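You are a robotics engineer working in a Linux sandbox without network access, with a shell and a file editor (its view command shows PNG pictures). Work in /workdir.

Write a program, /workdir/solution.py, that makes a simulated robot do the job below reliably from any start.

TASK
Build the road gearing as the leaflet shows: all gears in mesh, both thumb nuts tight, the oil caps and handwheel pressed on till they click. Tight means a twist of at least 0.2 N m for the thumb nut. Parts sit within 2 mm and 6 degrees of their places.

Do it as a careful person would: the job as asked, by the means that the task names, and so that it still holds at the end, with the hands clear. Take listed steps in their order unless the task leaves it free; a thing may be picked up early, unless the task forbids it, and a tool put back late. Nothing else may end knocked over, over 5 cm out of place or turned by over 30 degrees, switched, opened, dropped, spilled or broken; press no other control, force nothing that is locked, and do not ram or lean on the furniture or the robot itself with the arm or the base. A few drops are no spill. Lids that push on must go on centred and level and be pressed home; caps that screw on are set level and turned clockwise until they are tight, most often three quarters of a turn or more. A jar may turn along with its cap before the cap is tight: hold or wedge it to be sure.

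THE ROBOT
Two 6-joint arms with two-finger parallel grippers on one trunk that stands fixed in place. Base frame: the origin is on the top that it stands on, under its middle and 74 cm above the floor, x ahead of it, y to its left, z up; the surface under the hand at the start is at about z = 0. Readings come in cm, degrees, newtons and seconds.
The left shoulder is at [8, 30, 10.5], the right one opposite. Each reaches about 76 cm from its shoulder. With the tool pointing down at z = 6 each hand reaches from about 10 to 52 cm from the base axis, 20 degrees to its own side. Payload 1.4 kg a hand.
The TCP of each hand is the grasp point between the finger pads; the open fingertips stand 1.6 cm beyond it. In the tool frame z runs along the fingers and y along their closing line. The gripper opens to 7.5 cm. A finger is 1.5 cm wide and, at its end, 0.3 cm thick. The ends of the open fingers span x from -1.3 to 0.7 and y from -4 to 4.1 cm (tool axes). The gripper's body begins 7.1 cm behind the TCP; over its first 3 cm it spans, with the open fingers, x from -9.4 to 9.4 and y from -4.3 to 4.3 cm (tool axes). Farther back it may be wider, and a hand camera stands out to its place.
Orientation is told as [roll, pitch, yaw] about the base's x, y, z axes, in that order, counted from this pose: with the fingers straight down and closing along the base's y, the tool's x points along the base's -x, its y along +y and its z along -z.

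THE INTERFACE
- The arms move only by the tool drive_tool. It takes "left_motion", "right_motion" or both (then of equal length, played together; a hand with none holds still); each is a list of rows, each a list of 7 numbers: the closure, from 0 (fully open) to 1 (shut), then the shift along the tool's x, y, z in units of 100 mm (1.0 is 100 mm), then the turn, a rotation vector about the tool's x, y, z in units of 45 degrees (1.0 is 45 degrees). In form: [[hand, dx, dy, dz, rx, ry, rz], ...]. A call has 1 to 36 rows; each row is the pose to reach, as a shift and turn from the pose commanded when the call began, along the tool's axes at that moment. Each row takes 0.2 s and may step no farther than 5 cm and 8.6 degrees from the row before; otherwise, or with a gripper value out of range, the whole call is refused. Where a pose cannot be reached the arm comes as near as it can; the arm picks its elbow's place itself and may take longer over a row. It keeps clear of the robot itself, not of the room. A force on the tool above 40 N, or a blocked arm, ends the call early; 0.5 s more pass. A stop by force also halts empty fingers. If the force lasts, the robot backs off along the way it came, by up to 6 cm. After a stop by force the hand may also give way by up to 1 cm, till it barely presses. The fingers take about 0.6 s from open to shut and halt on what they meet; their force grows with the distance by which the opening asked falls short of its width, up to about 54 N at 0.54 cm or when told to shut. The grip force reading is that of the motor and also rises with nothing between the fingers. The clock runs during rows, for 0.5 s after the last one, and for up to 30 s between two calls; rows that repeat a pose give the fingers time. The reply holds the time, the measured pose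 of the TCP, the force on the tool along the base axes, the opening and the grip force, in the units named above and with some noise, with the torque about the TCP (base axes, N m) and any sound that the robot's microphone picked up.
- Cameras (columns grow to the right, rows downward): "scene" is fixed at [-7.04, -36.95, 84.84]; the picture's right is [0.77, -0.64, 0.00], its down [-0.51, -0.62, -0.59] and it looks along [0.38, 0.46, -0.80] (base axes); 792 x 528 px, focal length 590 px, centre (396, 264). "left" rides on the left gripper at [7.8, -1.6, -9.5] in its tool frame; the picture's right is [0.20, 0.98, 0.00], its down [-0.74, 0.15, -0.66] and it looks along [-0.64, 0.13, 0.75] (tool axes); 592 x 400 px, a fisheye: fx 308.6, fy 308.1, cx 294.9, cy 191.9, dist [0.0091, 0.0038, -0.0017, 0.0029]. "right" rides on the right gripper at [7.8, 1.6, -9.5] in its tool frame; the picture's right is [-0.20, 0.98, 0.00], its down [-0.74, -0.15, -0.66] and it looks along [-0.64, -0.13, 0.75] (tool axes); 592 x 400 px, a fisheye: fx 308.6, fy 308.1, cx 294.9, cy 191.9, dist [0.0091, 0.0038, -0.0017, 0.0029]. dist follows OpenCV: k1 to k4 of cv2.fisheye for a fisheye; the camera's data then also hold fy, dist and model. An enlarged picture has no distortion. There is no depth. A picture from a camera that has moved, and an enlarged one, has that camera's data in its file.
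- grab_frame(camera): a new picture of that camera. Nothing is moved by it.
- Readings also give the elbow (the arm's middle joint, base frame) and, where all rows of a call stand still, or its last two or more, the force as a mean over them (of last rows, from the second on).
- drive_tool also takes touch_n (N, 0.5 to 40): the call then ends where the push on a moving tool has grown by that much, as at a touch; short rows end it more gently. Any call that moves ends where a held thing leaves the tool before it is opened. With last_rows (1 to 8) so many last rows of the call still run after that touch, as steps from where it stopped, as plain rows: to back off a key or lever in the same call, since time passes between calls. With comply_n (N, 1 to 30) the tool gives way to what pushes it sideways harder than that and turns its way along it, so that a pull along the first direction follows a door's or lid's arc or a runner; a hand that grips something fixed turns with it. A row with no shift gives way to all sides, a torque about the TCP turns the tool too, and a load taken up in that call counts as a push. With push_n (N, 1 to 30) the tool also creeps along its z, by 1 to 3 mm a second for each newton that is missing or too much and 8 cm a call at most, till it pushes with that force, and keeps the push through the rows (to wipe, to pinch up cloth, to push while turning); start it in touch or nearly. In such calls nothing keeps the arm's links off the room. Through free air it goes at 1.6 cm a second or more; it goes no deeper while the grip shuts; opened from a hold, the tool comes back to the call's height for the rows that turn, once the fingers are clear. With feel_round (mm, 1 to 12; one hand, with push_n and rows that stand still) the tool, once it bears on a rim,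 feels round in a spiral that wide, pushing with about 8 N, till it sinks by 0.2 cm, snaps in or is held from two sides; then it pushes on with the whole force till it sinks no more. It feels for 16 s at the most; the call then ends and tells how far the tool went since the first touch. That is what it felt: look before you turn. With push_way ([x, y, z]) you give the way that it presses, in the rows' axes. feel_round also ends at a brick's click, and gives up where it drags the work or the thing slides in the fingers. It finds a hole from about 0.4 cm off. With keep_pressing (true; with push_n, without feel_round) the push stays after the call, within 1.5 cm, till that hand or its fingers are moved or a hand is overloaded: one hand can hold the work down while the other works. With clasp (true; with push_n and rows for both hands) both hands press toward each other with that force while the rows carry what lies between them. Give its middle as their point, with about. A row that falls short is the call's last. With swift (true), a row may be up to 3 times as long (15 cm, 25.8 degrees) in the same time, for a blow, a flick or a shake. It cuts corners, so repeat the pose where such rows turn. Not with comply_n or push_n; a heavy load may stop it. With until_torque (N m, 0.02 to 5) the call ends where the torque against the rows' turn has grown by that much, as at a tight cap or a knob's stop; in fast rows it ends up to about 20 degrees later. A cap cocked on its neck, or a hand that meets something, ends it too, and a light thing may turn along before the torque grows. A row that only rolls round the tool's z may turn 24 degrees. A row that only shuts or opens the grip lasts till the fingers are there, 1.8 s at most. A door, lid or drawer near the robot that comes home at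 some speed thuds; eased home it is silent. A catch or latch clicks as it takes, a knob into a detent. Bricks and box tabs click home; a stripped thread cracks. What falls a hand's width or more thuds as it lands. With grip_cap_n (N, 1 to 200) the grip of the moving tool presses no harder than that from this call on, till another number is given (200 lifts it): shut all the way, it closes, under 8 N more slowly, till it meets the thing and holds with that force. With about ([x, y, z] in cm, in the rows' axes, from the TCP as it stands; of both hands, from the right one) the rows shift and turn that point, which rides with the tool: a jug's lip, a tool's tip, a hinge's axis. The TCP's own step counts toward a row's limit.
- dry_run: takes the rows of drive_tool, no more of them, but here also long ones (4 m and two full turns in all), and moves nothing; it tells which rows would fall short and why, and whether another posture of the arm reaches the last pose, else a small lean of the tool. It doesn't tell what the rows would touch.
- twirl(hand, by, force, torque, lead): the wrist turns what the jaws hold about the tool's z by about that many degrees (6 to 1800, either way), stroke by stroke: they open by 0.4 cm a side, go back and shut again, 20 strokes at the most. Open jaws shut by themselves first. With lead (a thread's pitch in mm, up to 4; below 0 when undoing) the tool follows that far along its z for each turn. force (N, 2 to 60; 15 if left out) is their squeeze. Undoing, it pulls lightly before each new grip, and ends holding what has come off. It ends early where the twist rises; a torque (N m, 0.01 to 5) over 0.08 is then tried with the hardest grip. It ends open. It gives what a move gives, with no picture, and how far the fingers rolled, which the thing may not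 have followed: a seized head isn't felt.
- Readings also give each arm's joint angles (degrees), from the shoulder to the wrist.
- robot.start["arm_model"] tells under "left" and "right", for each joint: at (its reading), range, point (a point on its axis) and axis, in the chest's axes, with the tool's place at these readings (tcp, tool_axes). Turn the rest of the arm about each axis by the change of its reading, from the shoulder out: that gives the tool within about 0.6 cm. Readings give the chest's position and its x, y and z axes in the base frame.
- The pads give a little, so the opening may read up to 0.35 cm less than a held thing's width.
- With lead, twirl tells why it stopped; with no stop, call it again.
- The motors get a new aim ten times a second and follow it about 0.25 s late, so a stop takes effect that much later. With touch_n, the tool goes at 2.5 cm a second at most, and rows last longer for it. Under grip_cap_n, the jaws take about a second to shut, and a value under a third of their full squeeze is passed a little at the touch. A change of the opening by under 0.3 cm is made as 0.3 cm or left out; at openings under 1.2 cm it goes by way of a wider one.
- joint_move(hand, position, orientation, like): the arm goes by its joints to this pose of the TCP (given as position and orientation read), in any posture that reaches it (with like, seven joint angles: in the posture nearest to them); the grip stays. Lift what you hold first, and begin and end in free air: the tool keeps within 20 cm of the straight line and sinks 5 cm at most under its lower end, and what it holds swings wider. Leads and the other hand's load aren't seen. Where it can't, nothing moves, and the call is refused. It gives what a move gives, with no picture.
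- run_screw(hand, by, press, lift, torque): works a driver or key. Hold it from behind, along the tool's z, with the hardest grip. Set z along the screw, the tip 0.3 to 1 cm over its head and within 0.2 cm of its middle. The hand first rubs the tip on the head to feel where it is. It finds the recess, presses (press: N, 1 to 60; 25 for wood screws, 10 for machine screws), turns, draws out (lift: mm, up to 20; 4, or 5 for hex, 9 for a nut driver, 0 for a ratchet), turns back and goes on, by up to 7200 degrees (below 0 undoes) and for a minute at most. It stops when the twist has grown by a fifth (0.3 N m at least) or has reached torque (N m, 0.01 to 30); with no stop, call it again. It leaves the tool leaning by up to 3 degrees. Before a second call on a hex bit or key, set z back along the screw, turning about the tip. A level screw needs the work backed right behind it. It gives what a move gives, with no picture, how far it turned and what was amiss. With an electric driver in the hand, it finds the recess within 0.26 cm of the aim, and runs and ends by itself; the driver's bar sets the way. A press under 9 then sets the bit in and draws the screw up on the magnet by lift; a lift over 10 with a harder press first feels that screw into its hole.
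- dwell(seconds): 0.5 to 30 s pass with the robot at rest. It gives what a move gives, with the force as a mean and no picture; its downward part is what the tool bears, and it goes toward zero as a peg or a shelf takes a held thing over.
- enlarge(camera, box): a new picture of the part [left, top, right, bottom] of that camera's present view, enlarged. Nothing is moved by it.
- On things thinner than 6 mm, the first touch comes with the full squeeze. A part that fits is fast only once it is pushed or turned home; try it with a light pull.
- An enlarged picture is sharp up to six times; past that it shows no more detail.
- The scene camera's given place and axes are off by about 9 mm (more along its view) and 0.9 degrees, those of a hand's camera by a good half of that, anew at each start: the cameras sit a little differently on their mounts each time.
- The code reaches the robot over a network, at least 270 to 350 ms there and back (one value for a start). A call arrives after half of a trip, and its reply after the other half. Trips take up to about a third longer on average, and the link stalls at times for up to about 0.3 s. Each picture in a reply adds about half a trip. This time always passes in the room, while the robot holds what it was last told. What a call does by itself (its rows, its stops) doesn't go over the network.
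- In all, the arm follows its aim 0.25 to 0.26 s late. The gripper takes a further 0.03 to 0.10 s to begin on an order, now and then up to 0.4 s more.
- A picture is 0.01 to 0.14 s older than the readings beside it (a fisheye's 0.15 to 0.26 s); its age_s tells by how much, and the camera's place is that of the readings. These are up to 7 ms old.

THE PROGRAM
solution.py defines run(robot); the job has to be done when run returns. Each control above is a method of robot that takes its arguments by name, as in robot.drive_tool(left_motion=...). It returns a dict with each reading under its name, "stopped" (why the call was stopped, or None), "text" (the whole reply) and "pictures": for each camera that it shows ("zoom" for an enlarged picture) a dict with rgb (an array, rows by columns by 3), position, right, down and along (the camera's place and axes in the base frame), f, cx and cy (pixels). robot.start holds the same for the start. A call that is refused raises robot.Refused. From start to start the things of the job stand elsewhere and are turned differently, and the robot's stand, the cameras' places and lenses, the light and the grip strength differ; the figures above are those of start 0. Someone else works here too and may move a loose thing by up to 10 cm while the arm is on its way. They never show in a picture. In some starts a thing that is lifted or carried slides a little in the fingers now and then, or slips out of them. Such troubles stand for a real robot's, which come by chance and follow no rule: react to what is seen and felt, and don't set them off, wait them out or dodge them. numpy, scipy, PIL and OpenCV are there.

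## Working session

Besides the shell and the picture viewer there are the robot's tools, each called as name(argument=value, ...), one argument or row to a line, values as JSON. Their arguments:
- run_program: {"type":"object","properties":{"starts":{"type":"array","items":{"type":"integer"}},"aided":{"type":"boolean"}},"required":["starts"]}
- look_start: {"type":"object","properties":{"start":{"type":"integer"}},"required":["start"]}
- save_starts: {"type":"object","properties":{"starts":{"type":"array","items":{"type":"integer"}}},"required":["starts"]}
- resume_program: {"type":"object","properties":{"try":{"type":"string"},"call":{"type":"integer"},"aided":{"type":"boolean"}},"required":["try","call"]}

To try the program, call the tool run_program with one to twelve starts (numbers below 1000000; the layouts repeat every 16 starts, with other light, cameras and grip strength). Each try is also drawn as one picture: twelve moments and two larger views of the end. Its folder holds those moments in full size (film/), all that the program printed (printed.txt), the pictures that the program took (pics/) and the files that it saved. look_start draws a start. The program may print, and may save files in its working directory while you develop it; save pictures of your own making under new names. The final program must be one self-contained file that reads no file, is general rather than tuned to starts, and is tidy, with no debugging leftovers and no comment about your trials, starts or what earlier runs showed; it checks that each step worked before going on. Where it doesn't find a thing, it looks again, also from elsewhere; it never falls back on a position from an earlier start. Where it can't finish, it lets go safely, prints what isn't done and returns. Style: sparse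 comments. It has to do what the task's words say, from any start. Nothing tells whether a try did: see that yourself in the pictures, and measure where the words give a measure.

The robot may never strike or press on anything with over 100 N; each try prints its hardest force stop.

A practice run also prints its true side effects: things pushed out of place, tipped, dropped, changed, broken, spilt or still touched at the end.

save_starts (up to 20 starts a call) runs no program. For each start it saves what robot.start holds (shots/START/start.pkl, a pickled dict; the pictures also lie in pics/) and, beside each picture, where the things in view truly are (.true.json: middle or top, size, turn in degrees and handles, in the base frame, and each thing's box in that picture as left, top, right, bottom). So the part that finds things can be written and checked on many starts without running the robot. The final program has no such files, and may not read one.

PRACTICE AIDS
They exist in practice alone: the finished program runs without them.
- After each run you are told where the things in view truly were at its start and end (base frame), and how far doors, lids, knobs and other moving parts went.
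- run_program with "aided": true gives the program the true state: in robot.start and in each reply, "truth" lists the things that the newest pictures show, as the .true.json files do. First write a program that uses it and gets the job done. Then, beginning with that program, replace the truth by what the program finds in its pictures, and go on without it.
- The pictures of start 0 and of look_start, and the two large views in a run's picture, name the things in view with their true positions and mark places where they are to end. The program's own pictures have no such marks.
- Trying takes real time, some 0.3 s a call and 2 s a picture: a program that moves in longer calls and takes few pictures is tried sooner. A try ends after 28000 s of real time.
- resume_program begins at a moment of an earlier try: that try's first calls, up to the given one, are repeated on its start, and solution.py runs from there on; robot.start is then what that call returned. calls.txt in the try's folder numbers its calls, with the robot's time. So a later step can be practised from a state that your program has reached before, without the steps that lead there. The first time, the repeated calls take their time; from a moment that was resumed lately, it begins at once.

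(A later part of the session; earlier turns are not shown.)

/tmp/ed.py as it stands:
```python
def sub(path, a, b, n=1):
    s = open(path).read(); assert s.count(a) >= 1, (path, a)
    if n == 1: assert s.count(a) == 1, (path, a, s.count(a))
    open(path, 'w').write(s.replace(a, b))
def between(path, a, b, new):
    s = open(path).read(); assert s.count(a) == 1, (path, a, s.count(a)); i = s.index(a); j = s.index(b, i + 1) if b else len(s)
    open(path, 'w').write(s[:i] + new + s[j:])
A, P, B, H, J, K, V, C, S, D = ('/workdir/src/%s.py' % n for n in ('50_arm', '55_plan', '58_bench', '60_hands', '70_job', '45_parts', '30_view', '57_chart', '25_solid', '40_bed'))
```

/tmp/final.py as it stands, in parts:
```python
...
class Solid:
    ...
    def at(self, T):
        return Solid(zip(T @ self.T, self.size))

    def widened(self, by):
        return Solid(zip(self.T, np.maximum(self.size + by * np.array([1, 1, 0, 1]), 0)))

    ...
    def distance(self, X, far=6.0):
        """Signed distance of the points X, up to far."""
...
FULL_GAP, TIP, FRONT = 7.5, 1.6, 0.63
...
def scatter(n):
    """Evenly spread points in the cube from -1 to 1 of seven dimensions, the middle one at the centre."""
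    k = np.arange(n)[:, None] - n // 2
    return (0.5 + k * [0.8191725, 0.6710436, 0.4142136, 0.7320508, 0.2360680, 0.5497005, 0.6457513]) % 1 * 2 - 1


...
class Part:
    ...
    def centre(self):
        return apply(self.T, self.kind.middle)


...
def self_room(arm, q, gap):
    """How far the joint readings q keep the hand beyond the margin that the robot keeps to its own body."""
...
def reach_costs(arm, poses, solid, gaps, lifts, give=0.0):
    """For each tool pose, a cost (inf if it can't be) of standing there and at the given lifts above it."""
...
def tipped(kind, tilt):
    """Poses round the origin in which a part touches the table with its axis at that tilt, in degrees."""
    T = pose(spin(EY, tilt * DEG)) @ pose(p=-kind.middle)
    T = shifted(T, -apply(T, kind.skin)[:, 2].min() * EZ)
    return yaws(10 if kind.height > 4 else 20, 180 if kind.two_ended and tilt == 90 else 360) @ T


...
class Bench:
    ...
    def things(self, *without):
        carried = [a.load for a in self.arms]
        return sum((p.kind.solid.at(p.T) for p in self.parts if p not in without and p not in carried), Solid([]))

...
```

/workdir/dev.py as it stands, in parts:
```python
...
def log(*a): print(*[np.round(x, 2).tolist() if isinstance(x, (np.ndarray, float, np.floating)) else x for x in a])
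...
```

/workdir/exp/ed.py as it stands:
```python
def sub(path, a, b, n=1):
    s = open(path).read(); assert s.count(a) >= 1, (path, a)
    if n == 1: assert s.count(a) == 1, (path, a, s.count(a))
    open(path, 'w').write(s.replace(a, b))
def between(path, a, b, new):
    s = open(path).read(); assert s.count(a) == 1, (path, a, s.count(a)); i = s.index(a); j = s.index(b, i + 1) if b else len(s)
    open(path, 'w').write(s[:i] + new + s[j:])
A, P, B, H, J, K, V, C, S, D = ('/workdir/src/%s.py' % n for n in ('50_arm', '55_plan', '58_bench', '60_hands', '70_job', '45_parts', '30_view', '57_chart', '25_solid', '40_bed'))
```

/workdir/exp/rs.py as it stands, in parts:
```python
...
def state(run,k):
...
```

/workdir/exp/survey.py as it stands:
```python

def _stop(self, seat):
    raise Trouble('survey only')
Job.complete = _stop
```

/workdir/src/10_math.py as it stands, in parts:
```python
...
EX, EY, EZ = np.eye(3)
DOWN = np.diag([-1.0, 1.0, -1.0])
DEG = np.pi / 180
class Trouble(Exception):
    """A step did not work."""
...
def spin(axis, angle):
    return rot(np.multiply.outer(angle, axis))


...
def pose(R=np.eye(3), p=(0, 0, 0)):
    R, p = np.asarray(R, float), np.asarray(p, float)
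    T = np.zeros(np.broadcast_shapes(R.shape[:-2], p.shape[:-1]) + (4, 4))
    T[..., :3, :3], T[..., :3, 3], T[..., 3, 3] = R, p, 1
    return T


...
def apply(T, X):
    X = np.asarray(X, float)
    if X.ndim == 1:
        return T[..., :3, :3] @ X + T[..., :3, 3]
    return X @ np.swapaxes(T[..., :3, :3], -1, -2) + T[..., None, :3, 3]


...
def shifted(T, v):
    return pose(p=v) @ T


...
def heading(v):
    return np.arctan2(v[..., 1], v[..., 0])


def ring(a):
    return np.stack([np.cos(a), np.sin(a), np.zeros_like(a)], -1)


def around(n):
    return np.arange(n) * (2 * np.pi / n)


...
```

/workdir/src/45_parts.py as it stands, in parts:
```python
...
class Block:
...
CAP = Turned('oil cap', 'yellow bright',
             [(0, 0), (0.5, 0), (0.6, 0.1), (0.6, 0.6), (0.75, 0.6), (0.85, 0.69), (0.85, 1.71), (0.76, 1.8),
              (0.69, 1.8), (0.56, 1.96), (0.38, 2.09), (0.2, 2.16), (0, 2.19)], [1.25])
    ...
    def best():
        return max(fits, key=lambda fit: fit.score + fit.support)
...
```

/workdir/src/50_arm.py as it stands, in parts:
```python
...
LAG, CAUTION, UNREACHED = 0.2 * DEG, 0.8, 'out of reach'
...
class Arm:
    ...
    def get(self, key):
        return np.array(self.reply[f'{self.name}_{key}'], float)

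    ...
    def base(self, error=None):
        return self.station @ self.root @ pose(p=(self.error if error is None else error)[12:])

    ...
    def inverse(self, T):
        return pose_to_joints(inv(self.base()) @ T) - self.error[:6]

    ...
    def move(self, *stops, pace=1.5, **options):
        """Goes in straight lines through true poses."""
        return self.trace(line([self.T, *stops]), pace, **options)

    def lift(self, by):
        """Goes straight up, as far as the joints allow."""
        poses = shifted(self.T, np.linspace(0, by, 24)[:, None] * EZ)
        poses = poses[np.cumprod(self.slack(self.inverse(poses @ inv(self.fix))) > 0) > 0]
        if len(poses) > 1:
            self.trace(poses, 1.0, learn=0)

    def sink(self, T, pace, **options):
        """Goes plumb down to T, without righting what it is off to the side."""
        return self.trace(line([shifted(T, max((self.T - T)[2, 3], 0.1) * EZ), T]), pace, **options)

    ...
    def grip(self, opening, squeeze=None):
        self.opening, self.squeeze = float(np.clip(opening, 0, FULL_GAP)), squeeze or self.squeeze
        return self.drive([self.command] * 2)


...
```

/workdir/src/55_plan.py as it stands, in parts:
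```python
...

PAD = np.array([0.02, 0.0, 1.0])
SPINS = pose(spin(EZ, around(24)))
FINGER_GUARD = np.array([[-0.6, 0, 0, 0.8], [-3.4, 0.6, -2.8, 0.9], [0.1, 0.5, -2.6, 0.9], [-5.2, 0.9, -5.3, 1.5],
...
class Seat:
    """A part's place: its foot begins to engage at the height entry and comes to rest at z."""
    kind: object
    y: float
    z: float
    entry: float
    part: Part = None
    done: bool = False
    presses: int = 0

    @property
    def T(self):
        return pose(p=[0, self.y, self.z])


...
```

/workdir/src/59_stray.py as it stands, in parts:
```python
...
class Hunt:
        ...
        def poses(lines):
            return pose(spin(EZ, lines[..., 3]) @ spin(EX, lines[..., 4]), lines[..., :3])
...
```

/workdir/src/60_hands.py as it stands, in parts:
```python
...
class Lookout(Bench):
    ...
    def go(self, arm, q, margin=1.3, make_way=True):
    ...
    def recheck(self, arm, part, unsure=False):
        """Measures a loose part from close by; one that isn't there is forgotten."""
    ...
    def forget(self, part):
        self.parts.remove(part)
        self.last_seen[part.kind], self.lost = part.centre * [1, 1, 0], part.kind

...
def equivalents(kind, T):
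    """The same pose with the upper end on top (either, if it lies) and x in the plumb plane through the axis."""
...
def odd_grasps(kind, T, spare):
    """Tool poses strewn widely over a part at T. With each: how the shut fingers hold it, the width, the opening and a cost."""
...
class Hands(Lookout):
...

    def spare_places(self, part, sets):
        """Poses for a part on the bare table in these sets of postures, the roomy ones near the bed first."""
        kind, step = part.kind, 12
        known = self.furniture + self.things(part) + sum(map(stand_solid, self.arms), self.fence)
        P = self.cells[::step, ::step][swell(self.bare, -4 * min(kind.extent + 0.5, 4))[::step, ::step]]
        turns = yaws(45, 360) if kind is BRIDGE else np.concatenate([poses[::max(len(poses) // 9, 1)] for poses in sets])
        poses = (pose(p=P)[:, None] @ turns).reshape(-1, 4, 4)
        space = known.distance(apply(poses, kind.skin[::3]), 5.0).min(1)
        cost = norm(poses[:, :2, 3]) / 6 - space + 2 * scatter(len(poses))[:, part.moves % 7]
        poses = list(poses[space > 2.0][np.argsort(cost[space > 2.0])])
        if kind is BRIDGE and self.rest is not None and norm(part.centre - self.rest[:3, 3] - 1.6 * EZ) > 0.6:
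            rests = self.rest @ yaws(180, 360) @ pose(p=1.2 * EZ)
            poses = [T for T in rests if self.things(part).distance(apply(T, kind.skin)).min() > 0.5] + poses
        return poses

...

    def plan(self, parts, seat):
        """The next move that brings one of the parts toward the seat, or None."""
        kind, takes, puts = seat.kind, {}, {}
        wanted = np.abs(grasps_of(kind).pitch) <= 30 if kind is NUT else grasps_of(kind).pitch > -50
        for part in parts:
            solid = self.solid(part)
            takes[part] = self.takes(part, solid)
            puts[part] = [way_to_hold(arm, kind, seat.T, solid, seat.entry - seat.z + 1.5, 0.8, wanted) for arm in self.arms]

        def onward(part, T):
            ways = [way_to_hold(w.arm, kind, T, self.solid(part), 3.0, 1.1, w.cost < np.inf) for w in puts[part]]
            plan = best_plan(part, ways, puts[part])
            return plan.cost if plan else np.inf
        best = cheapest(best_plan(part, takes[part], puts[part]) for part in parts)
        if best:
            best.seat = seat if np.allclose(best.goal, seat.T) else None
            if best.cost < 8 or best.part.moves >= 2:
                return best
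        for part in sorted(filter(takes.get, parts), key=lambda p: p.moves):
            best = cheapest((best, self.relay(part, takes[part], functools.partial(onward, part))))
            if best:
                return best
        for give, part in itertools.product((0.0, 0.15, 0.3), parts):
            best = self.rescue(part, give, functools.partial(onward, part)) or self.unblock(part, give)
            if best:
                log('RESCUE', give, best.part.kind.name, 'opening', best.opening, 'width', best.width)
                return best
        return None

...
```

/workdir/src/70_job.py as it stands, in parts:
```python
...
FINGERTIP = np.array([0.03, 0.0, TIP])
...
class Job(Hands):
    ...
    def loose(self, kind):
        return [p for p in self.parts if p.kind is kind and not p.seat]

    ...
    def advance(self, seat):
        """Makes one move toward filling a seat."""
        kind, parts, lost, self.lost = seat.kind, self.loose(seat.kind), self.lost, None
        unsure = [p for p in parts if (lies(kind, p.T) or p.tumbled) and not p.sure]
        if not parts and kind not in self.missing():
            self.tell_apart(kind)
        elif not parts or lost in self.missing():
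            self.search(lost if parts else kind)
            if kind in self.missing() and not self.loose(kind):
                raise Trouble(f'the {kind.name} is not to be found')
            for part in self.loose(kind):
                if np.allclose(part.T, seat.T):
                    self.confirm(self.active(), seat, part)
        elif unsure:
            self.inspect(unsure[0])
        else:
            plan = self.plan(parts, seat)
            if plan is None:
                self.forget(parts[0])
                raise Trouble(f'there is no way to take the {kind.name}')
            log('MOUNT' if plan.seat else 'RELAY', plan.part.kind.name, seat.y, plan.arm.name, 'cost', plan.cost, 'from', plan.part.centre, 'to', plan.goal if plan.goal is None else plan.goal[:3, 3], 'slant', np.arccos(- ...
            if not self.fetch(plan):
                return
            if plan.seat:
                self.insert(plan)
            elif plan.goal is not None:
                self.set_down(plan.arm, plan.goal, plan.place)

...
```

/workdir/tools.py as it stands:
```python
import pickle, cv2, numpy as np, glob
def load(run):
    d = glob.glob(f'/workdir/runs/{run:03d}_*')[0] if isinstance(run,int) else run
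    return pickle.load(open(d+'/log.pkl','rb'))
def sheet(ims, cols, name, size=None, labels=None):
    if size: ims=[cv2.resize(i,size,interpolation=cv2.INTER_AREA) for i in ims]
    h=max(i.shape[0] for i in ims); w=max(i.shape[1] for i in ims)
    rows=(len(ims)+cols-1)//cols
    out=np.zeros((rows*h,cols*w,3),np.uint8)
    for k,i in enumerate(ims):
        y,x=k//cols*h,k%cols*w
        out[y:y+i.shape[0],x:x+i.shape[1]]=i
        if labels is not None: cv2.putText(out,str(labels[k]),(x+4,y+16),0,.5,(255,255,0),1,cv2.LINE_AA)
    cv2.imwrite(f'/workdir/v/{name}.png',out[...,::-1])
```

View /workdir/runs/046_start294/film.png

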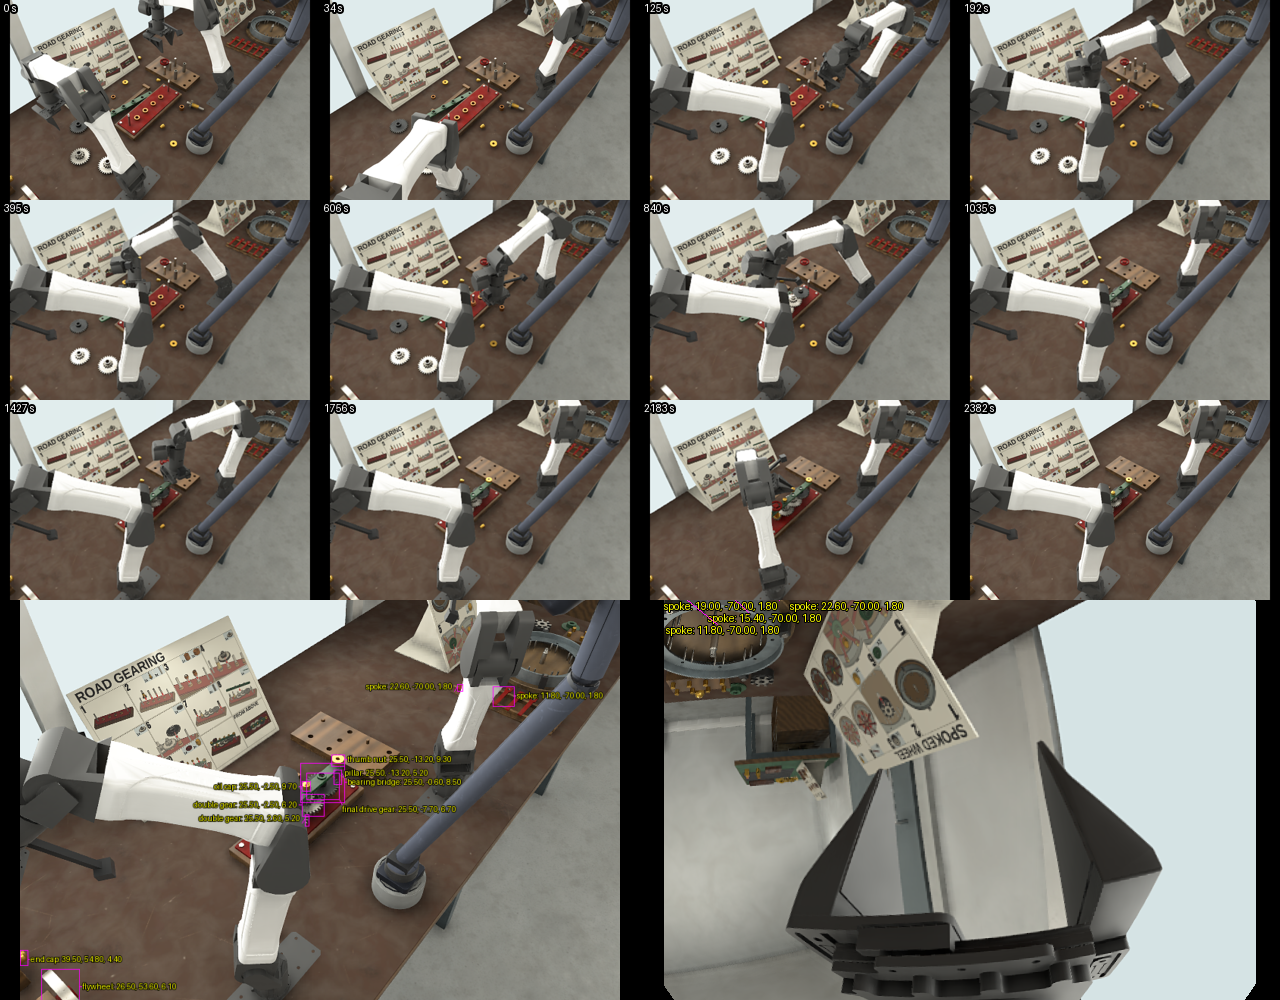

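```bash
cd /workdir; tail -150 runs/046_start294/calls.txt | awk '{printf "%s:%d:%s ", $1, $2, substr($4,1,1)}'; echo; ./py - <<'EOF'
import json,glob,numpy as np
for f in sorted(glob.glob('runs/046_start294/pics/*.json'),key=lambda f:int(f.split('/')[-1].split('_')[0]))[-62:]:
    d=json.load(open(f)); print(f.split('/')[-1][:-5], np.round(d['position'],0).astype(int).tolist(), end='; ')
EOF
```

```text
934:2072:e 935:2073:e 936:2077:d 937:2079:d 938:2083:d 939:2083:g 940:2084:e 941:2086:d 942:2087:g 943:2087:e 944:2090:d 945:2090:g 946:2091:e 947:2104:d 948:2108:d 949:2108:e 950:2114:d 951:2119:d 952:2119:e 953:2121:d 954:2122:d 955:2123:d 956:2125:d 957:2127:d 958:2129:d 959:2131:d 960:2136:d 961:2137:e 962:2138:d 963:2140:d 964:2142:d 965:2143:d 966:2145:d 967:2146:d 968:2148:d 969:2150:d 970:2150:e 971:2157:d 972:2163:d 973:2163:e 974:2165:d 975:2167:d 976:2168:d 977:2170:d 978:2172:d 979:2174:d 980:2176:d 981:2182:d 982:2183:g 983:2183:e 984:2185:d 985:2186:d 986:2187:d 987:2189:d 988:2190:d 989:2193:d 990:2193:g 991:2194:d 992:2196:d 993:2197:d 994:2199:d 995:2200:g 996:2202:d 997:2204:d 998:2206:d 999:2207:e 1000:2208:d 1001:2210:d 1002:2212:d 1003:2213:d 1004:2213:g 1005:2214:e 1006:2220:d 1007:2225:d 1008:2225:g 1009:2227:d 1010:2228:d 1011:2229:d 1012:2232:d 1013:2234:d 1014:2236:d 1015:2238:d 1016:2240:d 1017:2242:d 1018:2244:d 1019:2246:d 1020:2247:d 1021:2248:g 1022:2248:e 1023:2255:d 1024:2259:d 1025:2262:d 1026:2268:d 1027:2275:d 1028:2275:g 1029:2276:e 1030:2278:d 1031:2278:g 1032:2279:e 1033:2286:d 1034:2291:d 1035:2291:g 1036:2292:e 1037:2295:d 1038:2295:g 1039:2296:e 1040:2307:d 1041:2307:e 1042:2314:d 1043:2321:d 1044:2321:g 1045:2322:e 1046:2324:d 1047:2324:e 1048:2328:d 1049:2328:g 1050:2329:e 1051:2331:d 1052:2331:e 1053:2335:d 1054:2335:g 1055:2335:e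 1056:2338:d 1057:2338:e 1058:2341:d 1059:2342:g 1060:2342:e 1061:2344:d 1062:2345:e 1063:2349:d 1064:2349:g 1065:2349:e 1066:2352:d 1067:2352:e 1068:2356:d 1069:2356:g 1070:2356:e 1071:2359:d 1072:2359:e 1073:2362:d 1074:2363:g 1075:2363:e 1076:2365:d 1077:2366:e 1078:2369:d 1079:2370:g 1080:2370:e 1081:2372:d 1082:2373:e 1083:2382:d 
986_zoom [9, 15, 17]; 988_left [18, 15, 16]; 989_zoom [18, 15, 16]; 991_left [13, 22, 21]; 992_zoom [13, 22, 21]; 997_scene [-23, 55, 87]; 998_zoom [-23, 55, 87]; 999_zoom [-23, 55, 87]; 1003_right [42, -11, 17]; 1004_zoom [42, -11, 17]; 1006_right [47, -17, 22]; 1007_zoom [47, -17, 22]; 1009_right [40, -22, 21]; 1010_zoom [40, -22, 21]; 1013_zoom [13, 22, 16]; 1016_zoom [33, -14, 15]; 1025_zoom [8, -17, 14]; 1034_zoom [9, -15, 14]; 1037_zoom [13, 2, 8]; 1047_left [28, -1, 25]; 1048_zoom [28, -1, 25]; 1055_left [28, -2, 24]; 1060_left [28, -2, 24]; 1064_zoom [28, -1, 23]; 1069_left [28, -2, 25]; 1070_zoom [28, -2, 25]; 1073_right [19, -9, 24]; 1086_right [19, -9, 23]; 1087_zoom [19, -9, 23]; 1093_right [5, 15, 23]; 1094_zoom [5, 15, 23]; 1096_right [5, 16, 22]; 1097_zoom [5, 16, 22]; 1100_left [12, 18, 17]; 1101_zoom [12, 18, 17]; 1103_left [17, 26, 16]; 1104_zoom [17, 26, 16]; 1107_zoom [14, 19, 15]; 1110_right [5, 15, 23]; 1111_zoom [5, 15, 23]; 1113_zoom [6, 17, 21]; 1115_right [5, 16, 23]; 1116_zoom [5, 16, 23]; 1118_zoom [6, 17, 21]; 1120_right [5, 16, 23]; 1121_zoom [5, 16, 23]; 1123_zoom [6, 17, 21]; 1125_right [5, 16, 22]; 1126_zoom [5, 16, 22]; 1128_zoom [6, 17, 21]; 1130_right [5, 16, 23]; 1131_zoom [5, 16, 23]; 1133_zoom [6, 17, 21]; 1135_right [5, 16, 23]; 1136_zoom [5, 16, 23]; 1138_zoom [6, 17, 21]; 1140_right [5, 16, 23]; 1141_zoom [5, 16, 23]; 1143_zoom [6, 17, 21]; 1145_right [5, 15, 23]; 1146_zoom [5, 15, 23]; 1148_zoom [6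, 17, 21]; 
```

```bash
cd /workdir && sed -n 268,337p src/60_hands.py; cat > exp/h9.py <<'EOF'
from rs import *
import dev,sys
from multiprocessing import Pool
dev.log=lambda *a: None
def one(a):
    run,dx,dy,h=a
    job=state(run,17); arm=job.arms[0]
    for p in job.loose(CAP): job.parts.remove(p)
    T=pose(p=arm.base()[:3,3]*[1,1,0]+[dx,dy,0])@tipped(CAP,90)[h]; part=Part(CAP,T,sure=True); job.parts.append(part)
    T=equivalents(CAP,T)[0]; poses,holds,widths,openings,costs=odd_grasps(CAP,T,0.4); best=[]
    solid=job.solid(part).widened(-.3)
    for a in job.arms:
        ok=reach_costs(a,poses,solid,openings,(0.0,2.0),5.0)<np.inf
        q=a.inverse(poses[ok]); own=np.array([self_room(a,q[k:k+1],openings[ok][k])[0] for k in range(0,len(q),max(1,len(q)//150))])+CAUTION
        best.append(round(float(own.max()),1) if len(own) else None)
    return best
for run in ('044_start262','044_start270','042_start246'):
    pts=[(5,-7),(5,-3),(5,0),(5,5),(0,-11.3),(4,-11.3),(7,-7),(7,0),(9,0)]
    with Pool(4) as p: R=p.map(one,[(run,*xy,h) for xy in pts for h in (0,2,4,7)])
    for k,xy in enumerate(pts): print(run[-3:],xy,R[4*k:4*k+4])
EOF
time timeout 550 ./py exp/h9.py
```

```text
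            raise Trouble(f'the {kind.name} is out of view')
        return view

    def recheck(self, arm, part, unsure=False):
        """Measures a loose part from close by; one that isn't there is forgotten."""
        view = self.close_view(arm, part.kind, part.T, 2.5)
        kinds = [part.kind] + [RIVAL[k] for k in [part.kind] if k in RIVAL and not part.sure]
        blocked = self.blocker(view, part)
        fits = [self.fit_loose(view, kind, part.T, (1.0, 0.35), blocked, unsure) for kind in kinds]
        best = int(np.argmax([fit.score - 0.03 * k for k, fit in enumerate(fits)]))
        kind, fit = kinds[best], fits[best]
        if kind is not BRIDGE and (part.tumbled or fit.score < 0.45):
            aslant = self.fit_tumbled(view, kind, part.T, blocked)
            log('  aslant', aslant.score, angle_between(aslant.T[:3, 2], part.T[:3, 2]) / DEG)
            if aslant.score > (fit.score - 0.05 if part.tumbled else max(fit.score + 0.12, 0.45)):
                fit, part.tumbled = aslant, part.tumbled or angle_between(aslant.T[:3, 2], part.T[:3, 2]) > 4 * DEG
        T = fit.T
        note('look', view, kind, fit)
        log('  look', [fit.score for fit in fits], apply(T, kind.middle) - part.centre)
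        if fit.score < (0.3 if self.was_refuted(kind, T) else kind.likely):
            self.refuted.append(Part(part.kind, part.T))
            self.forget(part)
            raise Trouble(f'the {kind.name} is not where it was')
        if not is_long(kind, T) and not part.tumbled:
            # The part rests at a known height, so it is the hand that is too high or low.
            slip = (part.T - T)[2, 3] * EZ
            T = shifted(T, slip)
            arm.seen_at(view, shifted(view.T, slip))
        part.kind, part.T, part.sure = kind, T, part.sure or not part.tumbled
        return view

    def forget(self, part):
        self.parts.remove(part)
        self.last_seen[part.kind], self.lost = part.centre * [1, 1, 0], part.kind

    def inspect(self, part):
        """Looks at a loose part from above, where it shows how it lies."""
        if part.tumbled:
            if not self.examine(part.kind, part.centre, [part]):
                self.forget(part)
            return
        arm = self.stand_over(part.centre, 24 if part.kind is BRIDGE else 16)
        view = self.recheck(arm, part, True)
        if part.kind.extent > 3:
            part.T = touch_down(part.kind, part.T, view.T[:3, 3] - part.centre, self.ground(part))


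# ---------------------------------------------------------------- taking and putting

@dataclass
class Way:
    """How an arm can hold a part at pose T: for each grasp a cost and the tool's pose."""
    arm: Arm
    T: np.ndarray
    cost: np.ndarray
    poses: np.ndarray
    spare: float


@dataclass
class Plan:
    """One grasp that takes a part from the pose start to goal: a seat's, a spare place on the table, or None for the other hand."""
    arm: Arm
    part: Part
    start: np.ndarray
    goal: np.ndarray
    width: float
    pick: np.ndarray
    place: np.ndarray
    cost: float
262 (5, -7) [[1.9, 1.5], [1.2, 0.4], [1.7, None], [0.7, None]]
262 (5, -3) [[1.4, None], [0.6, None], [0.5, None], [0.3, None]]
262 (5, 0) [[0.2, None], [0.5, None], [-0.7, None], [0.3, None]]
262 (5, 5) [[-0.2, None], [0.1, None], [0.1, None], [0.0, None]]
262 (0, -11.3) [[-0.6, -0.5], [0.3, -0.6], [0.4, -0.3], [0.5, -0.3]]
262 (4, -11.3) [[1.6, 1.7], [2.5, 1.1], [1.4, 1.3], [2.2, 1.8]]
262 (7, -7) [[3.9, 3.6], [3.2, 2.1], [3.8, 1.1], [2.5, None]]
262 (7, 0) [[0.8, None], [1.3, None], [1.1, None], [2.3, None]]
262 (9, 0) [[2.1, None], [4.1, None], [2.7, None], [3.1, None]]
270 (5, -7) [[0.8, 1.8], [0.1, 0.5], [0.6, -0.2], [-0.3, -0.4]]
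270 (5, -3) [[0.4, None], [-0.1, None], [-0.1, None], [0.1, None]]
270 (5, 0) [[-0.3, None], [-0.2, None], [-0.6, None], [-0.6, None]]
270 (5, 5) [[0.4, None], [-0.4, None], [-0.8, None], [0.2, None]]
270 (0, -11.3) [[-1.2, 0.4], [-0.8, 0.1], [-0.2, 0.4], [-0.6, 0.4]]
270 (4, -11.3) [[0.7, 2.7], [1.4, 2.3], [0.7, 2.3], [1.1, 2.9]]
270 (7, -7) [[2.8, 3.8], [2.8, 2.5], [2.6, 1.7], [0.8, 1.1]]
270 (7, 0) [[0.9, None], [1.8, None], [-0.2, None], [1.4, None]]
270 (9, 0) [[1.7, None], [2.7, None], [1.9, None], [2.6, None]]
246 (5, -7) [[1.6, 1.2], [1.0, 0.2], [1.6, -1.1], [0.8, None]]
246 (5, -3) [[0.7, None], [0.9, None], [0.1, None], [0.1, None]]
246 (5, 0) [[0.5, None], [0.7, None], [-0.2, None], [0.2, None]]
246 (5, 5) [[0.4, None], [0.8, None], [0.3, None], [0.7, None]]
246 (0, -11.3) [[-0.6, -0.7], [0.3, -0.7], [0.5, -0.5], [0.4, -0.3]]
246 (4, -11.3) [[1.6, 1.5], [2.3, 0.9], [1.8, 1.0], [2.0, 1.5]]
246 (7, -7) [[3.7, 3.3], [3.0, 2.0], [3.4, 0.8], [2.0, None]]
246 (7, 0) [[0.1, None], [1.3, None], [0.9, None], [1.8, None]]
246 (9, 0) [[1.5, None], [4.0, None], [2.8, None], [3.2, None]]
real	0m39.788s
user	1m14.287s
sys	0m2.012s
```

```bash
cd /workdir && grep -n "FINGERTIP =" -B2 src/70_job.py | head -4; grep -n -A7 "^def scatter\|^def ring\|^def shifted" src/10_math.py; sed -n 186,262p src/60_hands.py; sed -n 30,75p exp/devlib.py | cut -c1-200
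```

```text
2-
3-THREAD_START, THREAD_LEAD, TIGHT = 9.3, 0.125, 0.3
4:FINGERTIP = np.array([0.03, 0.0, TIP])
82:def shifted(T, v):
83-    return pose(p=v) @ T
84-
85-
86-def turned(T, about, axis, angle):
87-    return pose(p=about) @ pose(spin(axis, angle)) @ pose(p=-np.asarray(about, float)) @ T
88-
89-
--
110:def ring(a):
111-    return np.stack([np.cos(a), np.sin(a), np.zeros_like(a)], -1)
112-
113-
114-def around(n):
115-    return np.arange(n) * (2 * np.pi / n)
116-
117-

    def search(self, kind):
        """Looks for a kind of part that is not where it was thought to be, first round that place."""
        near, budget = self.last_seen.get(kind), 10
        for target in itertools.chain([] if near is None else [near], [None], self.blind_spots(near)):
            known, self.charted = list(self.parts), None
            if target is None:
                self.look_round()
            else:
                self.explore_at(target)
            doubtful = [p for p in self.parts if p not in known or p in self.surplus()]
            for spot in itertools.islice(self.suspects(kind, doubtful, near), min(budget, 6 if target is None else 2)):
                budget -= 1
                if self.examine(kind, spot, [p for p in doubtful if norm(p.centre - spot) < 4]):
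                    return
            if kind not in self.missing():
                return

    def suspects(self, kind, doubtful, near):
        """One by one, the places not yet examined where a part may lie that was last seen near, or never."""
        if self.block is None or self.charted is None:
            return
        spots = self.patches(kind.colours + ['bright'] * (kind not in (WHEEL, BRIDGE)))
        if near is None or kind is BRIDGE:
            spots.sort(key=lambda P: norm(P) + 30 * (self.furniture.distance(P) < 1))
        else:
            spots += [self.landing(P + 30 * EZ, P)
                      for P in [near, *grid([0], [-10, 0, 10], [0])][:1 if self.charted.view.arm else 4]]
            spots.sort(key=lambda P: norm((P - near)[:2]) + 30 * any(norm(P - old) < 2 for old in self.oddities))
        alike = sorted((p for p in doubtful if set(p.kind.colours) & set(kind.colours)),
                       key=lambda p: (p.kind is not kind, 0 if near is None else norm(p.centre - near)))
        for spot in [p.centre for p in alike] + spots:
            if all(norm(spot - P) > 3.5 for P in self.combed.setdefault(kind, [])):
                self.combed[kind].append(spot)
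                yield spot

    def examine(self, kind, target, guesses):
        """Looks for a part round the target from three sides. If it is there, however it lies, it replaces the guesses."""
        views = []
        for _ in range(3):
            with contextlib.suppress(Trouble):
                arm = self.stand_over(target, min(16 + kind.extent, 26), [view.T[:3, 3] for view in views])
                self.sight(arm)
                views.append(arm.shade(self.close_view(arm, kind, pose(p=target - kind.middle), 5)))
        known, self.parts = self.parts, [p for p in self.parts if p not in guesses]
        hunt = Hunt(self, views, kind, target, 5, self.homes.get(kind, ()))
        found = hunt.findings([p.T for p in guesses if p.kind is kind]) if views else []
        merit, T = found[0] if found else (0, np.eye(4))
        [note('hunt', view, kind, Fit(T, None, 0, 0, merit)) for view in views]
        rivals = [(Hunt(self, views, p.kind, target, 5), p.T) for p in guesses if found and p.kind is RIVAL.get(kind)]
        if merit < max([0.85 if self.was_refuted(kind, T) else 0.66]
                       + [other.fitted(*other.polished(S))[0] for other, S in rivals]):
            log('EXAMINE', kind.name, target, 'nothing', merit)
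            self.parts = known
            return False
        T, level = hunt.settled(T)
        log('EXAMINE', kind.name, target, 'found', merit, apply(T, kind.middle), 'tilt', np.arccos(T[2, 2].clip(-1, 1)) / DEG, level)
        self.parts += [p for p in guesses if p.kind is not kind and kind.solid.at(T).distance(p.centre) > 0.7]
        self.parts.append(Part(kind, T, sure=True, tumbled=not level))
        self.combed[kind] = []
        return True

    def sight(self, arm):
        """Corrects the arm's pose by the bed, and by the bridge too once that is mounted."""
        view = arm.shade(arm.picture())
        bridge, hand = next((p for p in self.parts if p.kind is BRIDGE and p.seat), None), view.hidden
        if bridge:
            view.hidden = hand | view.cover(self.things(), 2)
        doubt = arm.localise(view) + np.diag([0.04] * 3 + [0.002] * 3) ** 2
        if bridge:
            view.hidden = hand
            fit = refine(view, bridge.T, view.T, doubt, outline_of(BRIDGE, view, self.blocker(view, bridge)),
                         [4, 3, 2, 1.5], noise=0.7)
            log('  bridge', fit.count, fit.support)
            if fit.count > 30 and fit.support > 0.4:
                arm.seen_at(view, bridge.T @ inv(fit.T) @ view.T)
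        log('  sight', arm.fix[:3, 3], rotvec(arm.fix[:3, :3]) / DEG)
    def __init__(self, robot, n=0): guard(); self.r, self.n, self.start, self.Refused, self.t, self.last = robot, n, robot.start, robot.Refused, 0, None
    def __getattr__(self, name):
        f = getattr(self.r, name)
        def call(**k):
            self.n += 1; LAST[0] = time.time(); out = f(**k); LAST[0] = time.time(); self.t = out.get('t', self.t); self.last = out
            if out.get('heard'): log('   HEARD', out['heard'], 'call', self.n)
            return out
        return call
KINDS_BY_NAME = {k.name: k for k in KIT}
class Pk(pickle.Pickler):
    def persistent_id(self, o):
        if isinstance(o, Counted): return 'robot'
        if isinstance(o, (Turned, Bridge)): return 'kind:' + o.name
        if isinstance(o, type) and globals().get(o.__name__) is o: return 'cls:' + o.__name__
        if isinstance(o, np.ndarray) and o.ndim == 3 and o.size > 500000: return 'cells' if o.dtype == float else 'img:%d:%d' % o.shape[:2]
def checkpoint(job, name):
    job.charted = None
    for a in job.arms: a.reply = {k: v for k, v in a.reply.items() if k != 'pictures'}
    job.calls = job.robot.n
    Pk(open(f'state_{name}.pkl', 'wb')).dump(job); log('CHECKPOINT', name, 'call', job.robot.n, 't', job.robot.t, 'real', round(time.time() - BORN))
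def restore(robot, path):
    class Up(pickle.Unpickler):
        def persistent_load(self, p):
            if p == 'cells': m = np.arange(-256, 257) * .25; return np.stack([*np.meshgrid(m, m), np.zeros((513, 513))], -1)
            if p[:4] == 'img:': return np.zeros((*map(int, p.split(':')[1:]), 3), np.float32)
            return robot if p == 'robot' else KINDS_BY_NAME[p[5:]] if p[:5] == 'kind:' else globals()[p[4:]]
    job = Up(open(path, 'rb')).load()
    for a in job.arms: a.__dict__.setdefault('caution', CAUTION)
    [job.__dict__.setdefault(k, v) for k, v in dict(refuted=[], homes={}, combed={}, charted=None, berth=Solid([]), oddities=[], lost=None, glimpses=[]).items()]; job.__dict__.setdefault('block', np.e
    return job
```

```bash
cd /workdir && ./py - <<'EOF'
from ed import *
sub(J,"FINGERTIP = np.array([0.03, 0.0, TIP])\n","")
sub(P,"PAD = np.array([0.02, 0.0, 1.0])\n","PAD, FINGERTIP = np.array([0.02, 0.0, 1.0]), np.array([0.03, 0.0, TIP])\n")
sub(P,"    presses: int = 0\n","    presses: int = 0\n    dead_ends: int = 0\n")
sub(H,'''    def spare_places(self, part, sets):
        """Poses for a part on the bare table in these sets of postures, the roomy ones near the bed first."""
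        kind, step = part.kind, 12
        known = self.furniture + self.things(part) + sum(map(stand_solid, self.arms), self.fence)
''','''    def obstacles(self, part):
        return self.furniture + self.things(part) + sum(map(stand_solid, self.arms), self.fence)

    def spare_places(self, part, sets):
        """Poses for a part on the bare table in these sets of postures, the roomy ones near the bed first."""
        kind, step, known = part.kind, 12, self.obstacles(part)
''')
sub(H,'''    def plan(self, parts, seat):
''','''    def way_to_shove(self, part):
        """An arm, and its tool's poses before and after it has shoved a part toward open ground with the shut fingertips."""
        s, ways, steps = scatter(12000), ring(around(24)), np.arange(0.5, 16, 0.1)[:, None, None]
        middle, k = part.centre + max(0.65 - part.centre[2], -0.2) * EZ, np.arange(len(s)) % 24
        behind = steps.ravel()[(part.kind.solid.at(part.T).distance(middle - steps * ways) > 0.6).argmax(0)]
        swept = apply(part.T, part.kind.skin) + np.linspace(0.5, 4, 8)[:, None, None, None] * ways[:, None]
        space = self.obstacles(part).distance(swept).min(2)
        R = spin(EZ, s[:, 0] * np.pi) @ spin(EX, s[:, 1] * 30 * DEG) @ spin(EY, (15 + 35 * s[:, 2]) * DEG) @ DOWN
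        starts = pose(R, middle - (behind[k] + 0.4 * (1 + s[:, 3]))[:, None] * ways[k]) @ pose(p=-FINGERTIP)
        ends, facing = shifted(starts, 5 * ways[k]), (ways[k, None] @ R)[:, 0]
        # The part must not lie behind the fingers, where the camera cannot see it.
        some = np.flatnonzero((space.min(0) > -0.15)[k] & (facing[:, 0] > -0.4))
        costs, options = (s[:, 3] - space[-1, k] - 2 * np.abs(facing[:, 1]) + 3 * R[:, 2, 2])[some], []
        for arm in self.arms:
            cost = costs + sum(2 * reach_costs(arm, poses[some], solid, np.zeros(len(some)), (0.0, 3.0), arm.caution / 2)
                               for poses, solid in ((starts, self.solid()), (ends, self.solid(part))))
            options += [(cost[n], arm, starts[some[n]], ends[some[n]]) for n in np.argsort(cost)[:1] if cost[n] < np.inf]
        if not options:
            raise Trouble(f'there is no way to take or to move the {part.kind.name}')
        return min(options, key=lambda o: o[0])[1:]

    def shove(self, part):
        arm, start, end = self.way_to_shove(part)
        log('SHOVE', part.kind.name, arm.name, part.centre, (end - start)[:3, 3], 'z', start[:3, 2], 'own', self_room(arm, arm.inverse(start)[None], 0) + arm.caution)
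        arm.grip(0, 15)
        self.go(arm, arm.inverse(shifted(start, 3 * EZ)))
        way, was = (end - start)[:3, 3], part.centre
        self.recheck(arm, part)
        start = shifted(start, part.centre - was)
        arm.move(shifted(start, 2.5 * EZ), learn=0.7)
        for touch in (9, 13):
            if not arm.sink(start, 0.5, touch_n=touch, learn=0):
                break
        log('  down', (arm.T - start)[:3, 3], arm.get('contact_force'))
        arm.move(shifted(start, way + max((arm.T - start)[2, 3], 0) * EZ), pace=0.25, touch_n=15, learn=0)
        log('  shoved', (arm.T - start)[:3, 3], arm.get('contact_force'))
        arm.lift(3.0)
        part.T = shifted(part.T, 0.8 * way)

    def plan(self, parts, seat):
''')
sub(J,'''            if plan is None:
                self.forget(parts[0])
''','''            if plan is None:
                seat.dead_ends += 1
                if seat.dead_ends > 1:
                    self.shove(parts[0])
                self.forget(parts[0])
''')
EOF
grep -n -A5 "def scatter" src/*.py | cut -c1-170
cat > exp/h10.py <<'EOF'
from rs import *
import dev,sys
from multiprocessing import Pool
dev.log=lambda *a: None
def one(a):
    run,dx,dy,h=a
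    job=state(run,17); arm=job.arms[0]
    for p in job.loose(CAP): job.parts.remove(p)
    for a in job.arms: a.caution=1.6
    T=pose(p=arm.base()[:3,3]*[1,1,0]+[dx,dy,0])@tipped(CAP,90)[h]; part=Part(CAP,T,sure=True); job.parts.append(part)
    try: a,s,e=job.way_to_shove(part)
    except Trouble: return None
    return a.name[0]+'%.1f'%(self_room(a,a.inverse(s)[None],0)[0]+a.caution)+'/%d'%(heading((e-s)[:3,3])/DEG)+'/%d'%(np.arccos(-s[2,2])/DEG)
for run in ('044_start262','044_start270'):
    pts=[(5,-7),(5,-3),(5,0),(5,5),(0,-11.3),(4,-11.3),(7,0),(0,-23)]
    with Pool(4) as p: R=p.map(one,[(run,*xy,h) for xy in pts for h in (0,2,4,7)])
    for k,xy in enumerate(pts): print(run[-3:],xy,R[4*k:4*k+4])
EOF
time timeout 550 ./py exp/h10.py
```

```text
src/30_view.py:162:def scatter(n):
src/30_view.py-163-    """Evenly spread points in the cube from -1 to 1 of seven dimensions, the middle one at the centre."""
src/30_view.py-164-    k = np.arange(n)[:, None] - n // 2
src/30_view.py-165-    return (0.5 + k * [0.8191725, 0.6710436, 0.4142136, 0.7320508, 0.2360680, 0.5497005, 0.6457513]) % 1 * 2 - 1
src/30_view.py-166-
src/30_view.py-167-
262 (5, -7) ['l1.2/-60/29', 'l1.4/-75/24', 'l1.5/-75/24', 'l1.5/-75/24']
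262 (5, -3) ['l1.1/-60/33', 'l1.4/-75/34', 'l1.1/-60/33', 'l1.5/-75/34']
262 (5, 0) [None, None, 'l0.2/-45/36', None]
262 (5, 5) ['l0.7/45/36', 'l0.0/-30/28', 'l0.0/-30/28', 'l0.4/-45/34']
262 (0, -11.3) ['l0.2/-30/30', 'l0.3/-30/30', 'l0.3/-30/30', 'l1.5/180/28']
262 (4, -11.3) ['l1.7/-120/10', 'l1.7/-120/10', 'l1.7/-120/10', 'l1.7/-120/10']
262 (7, 0) ['l2.2/-45/32', 'l2.3/-45/32', 'l2.2/-45/32', 'l2.4/-45/32']
262 (0, -23) ['r2.8/90/13', 'r3.2/104/15', 'r2.6/90/13', 'r2.7/90/13']
270 (5, -7) ['r1.1/-90/25', 'r1.1/-90/25', 'r0.5/-75/24', 'r1.1/-90/25']
270 (5, -3) [None, 'l0.6/74/34', 'l0.6/74/34', 'l0.6/74/34']
270 (5, 0) [None, None, None, None]
270 (5, 5) ['l0.0/-60/40', 'l0.3/75/33', 'l0.4/-75/36', 'l0.3/-75/31']
270 (0, -11.3) ['r0.5/-135/28', 'r0.6/-135/27', 'r0.5/-135/27', 'r0.6/-135/28']
270 (4, -11.3) ['r2.7/-120/23', 'r3.2/-135/27', 'r3.7/-150/22', 'r2.7/-120/20']
270 (7, 0) ['l1.2/-45/32', 'l1.3/-45/32', 'l1.2/-45/32', 'l1.4/-45/32']
270 (0, -23) ['l2.8/90/15', 'l2.8/90/15', 'l2.6/90/15', 'l2.8/90/15']
real	0m14.791s
user	0m27.094s
sys	0m1.417s
```

```bash
cd /workdir && cat > exp/h11.py <<'EOF'
from rs import *
import dev,sys
from multiprocessing import Pool
dev.log=lambda *a: None
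def one(a):
    run,dx,dy,z=a
    job=state(run,17); arm=job.arms[0]; out=[]
    for p in job.loose(CAP): job.parts.remove(p)
    s=scatter(30000); R = spin(EZ, s[:, 0] * np.pi) @ spin(EX, s[:, 1] * 70 * DEG) @ spin(EY, (20 + 60 * s[:, 2]) * DEG) @ DOWN
    poses=pose(R,arm.base()[:3,3]*[1,1,0]+[dx,dy,z])@pose(p=-FINGERTIP)
    for a in job.arms:
        ok=np.flatnonzero(reach_costs(a,poses,job.solid(),np.zeros(len(s)),(0.0,2.0),3.0)<np.inf)
        if len(ok):
            own=self_room(a,a.inverse(poses[ok]),0)+CAUTION; k=ok[own.argmax()]
            out.append('%s %.1f roll %d pitch %d z %s'%(a.name[0],own.max(),s[k,1]*70,20+60*s[k,2],poses[k,:3,2].round(1)))
    return out
for run in ('044_start270',):
    pts=[(5,-7,.65),(5,-7,1.7),(5,-3,.65),(5,0,.65),(5,0,1.7),(5,5,.65),(0,-11.3,.65),(0,-11.3,1.7)]
    with Pool(4) as p: R=p.map(one,[(run,*xy) for xy in pts])
    for k,xy in enumerate(pts): print(run[-3:],xy,R[k])
EOF
time timeout 550 ./py exp/h11.py
```

```text
270 (5, -7, 0.65) ['l 1.2 roll 46 pitch 17 z [-0.7  0.3 -0.7]', 'r 2.1 roll 38 pitch 24 z [-0.6  0.4 -0.7]']
270 (5, -7, 1.7) ['l 1.2 roll 37 pitch 30 z [-0.7  0.3 -0.7]', 'r 2.2 roll 36 pitch 32 z [-0.6  0.4 -0.7]']
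270 (5, -3, 0.65) ['l 1.3 roll 54 pitch 8 z [-0.7  0.5 -0.6]', 'r 2.2 roll 60 pitch -4 z [-0.7  0.6 -0.5]']
270 (5, 0, 0.65) ['l 1.3 roll 54 pitch 8 z [-0.7  0.5 -0.6]', 'r 2.2 roll 61 pitch -2 z [-0.6  0.6 -0.5]']
270 (5, 0, 1.7) ['l 1.4 roll 51 pitch 24 z [-0.7  0.5 -0.6]', 'r 2.3 roll 67 pitch -7 z [-0.7  0.6 -0.4]']
270 (5, 5, 0.65) ['l 1.3 roll 56 pitch 0 z [-0.7  0.5 -0.5]']
270 (0, -11.3, 0.65) ['l 0.4 roll -36 pitch 26 z [-0.4  0.6 -0.7]', 'r 1.5 roll 47 pitch 19 z [ 0.   0.8 -0.6]']
270 (0, -11.3, 1.7) ['l 0.5 roll -8 pitch 40 z [-0.2  0.6 -0.8]', 'r 1.6 roll 66 pitch -4 z [ 0.   0.9 -0.4]']
real	0m7.848s
user	0m13.412s
sys	0m1.448s
```

```bash
cd /workdir && sed -i 's/spin(EX, s\[:, 1\] \* 30 \* DEG) @ spin(EY, (15 + 35 \* s\[:, 2\]) \* DEG)/spin(EX, s[:, 1] * 62 * DEG) @ spin(EY, (15 + 35 * s[:, 2]) * DEG)/; s/s, ways, steps = scatter(12000)/s, ways, steps = scatter(40000)/' src/60_hands.py && time timeout 550 ./py exp/h10.py; ./mk exp/full.py exp/survey.py
```

```text
262 (5, -7) ['l1.1/-60/31', 'l1.5/-75/29', 'l1.1/-60/34', 'l1.5/-75/33']
262 (5, -3) ['l1.1/-60/37', 'l1.1/-60/34', 'l1.1/-60/37', 'l1.0/-60/33']
262 (5, 0) [None, None, 'l0.3/-45/35', None]
262 (5, 5) ['l1.0/59/36', 'l0.0/-30/33', 'l0.8/59/36', 'l0.6/59/28']
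262 (0, -11.3) ['l0.6/-150/37', 'l0.1/-135/28', 'l0.2/-150/17', 'l0.2/-150/17']
262 (4, -11.3) ['l1.7/-120/10', 'l1.6/-120/12', 'l1.6/-120/12', 'l1.6/-120/10']
262 (7, 0) ['l2.6/-60/31', 'l2.6/-60/31', 'l3.1/-60/37', 'l3.2/-75/33']
262 (0, -23) ['r2.6/90/11', 'r3.1/90/17', 'r3.0/90/17', 'r3.1/90/17']
270 (5, -7) ['r2.1/74/31', 'r2.3/74/31', 'r2.2/74/31', 'r2.1/74/31']
270 (5, -3) ['l0.3/-75/43', 'l0.9/-90/37', 'l0.4/-75/43', 'l0.9/-90/37']
270 (5, 0) [None, None, None, None]
270 (5, 5) ['l0.4/75/35', 'l0.5/74/37', 'l0.0/-60/40', 'l0.0/59/36']
270 (0, -11.3) ['r0.1/-120/33', 'r0.4/-135/23', 'r0.4/-135/23', 'r0.0/-120/28']
270 (4, -11.3) ['r3.2/-135/21', 'r2.9/-135/18', 'r3.0/-135/18', 'r3.0/-135/18']
270 (7, 0) ['l1.8/-60/31', 'l1.3/-60/34', 'l1.8/-60/31', 'l2.4/-75/33']
270 (0, -23) ['r2.7/105/22', 'l2.5/74/20', 'l3.0/105/25', 'l3.4/104/22']
real	0m50.416s
user	1m33.166s
sys	0m4.604s
```

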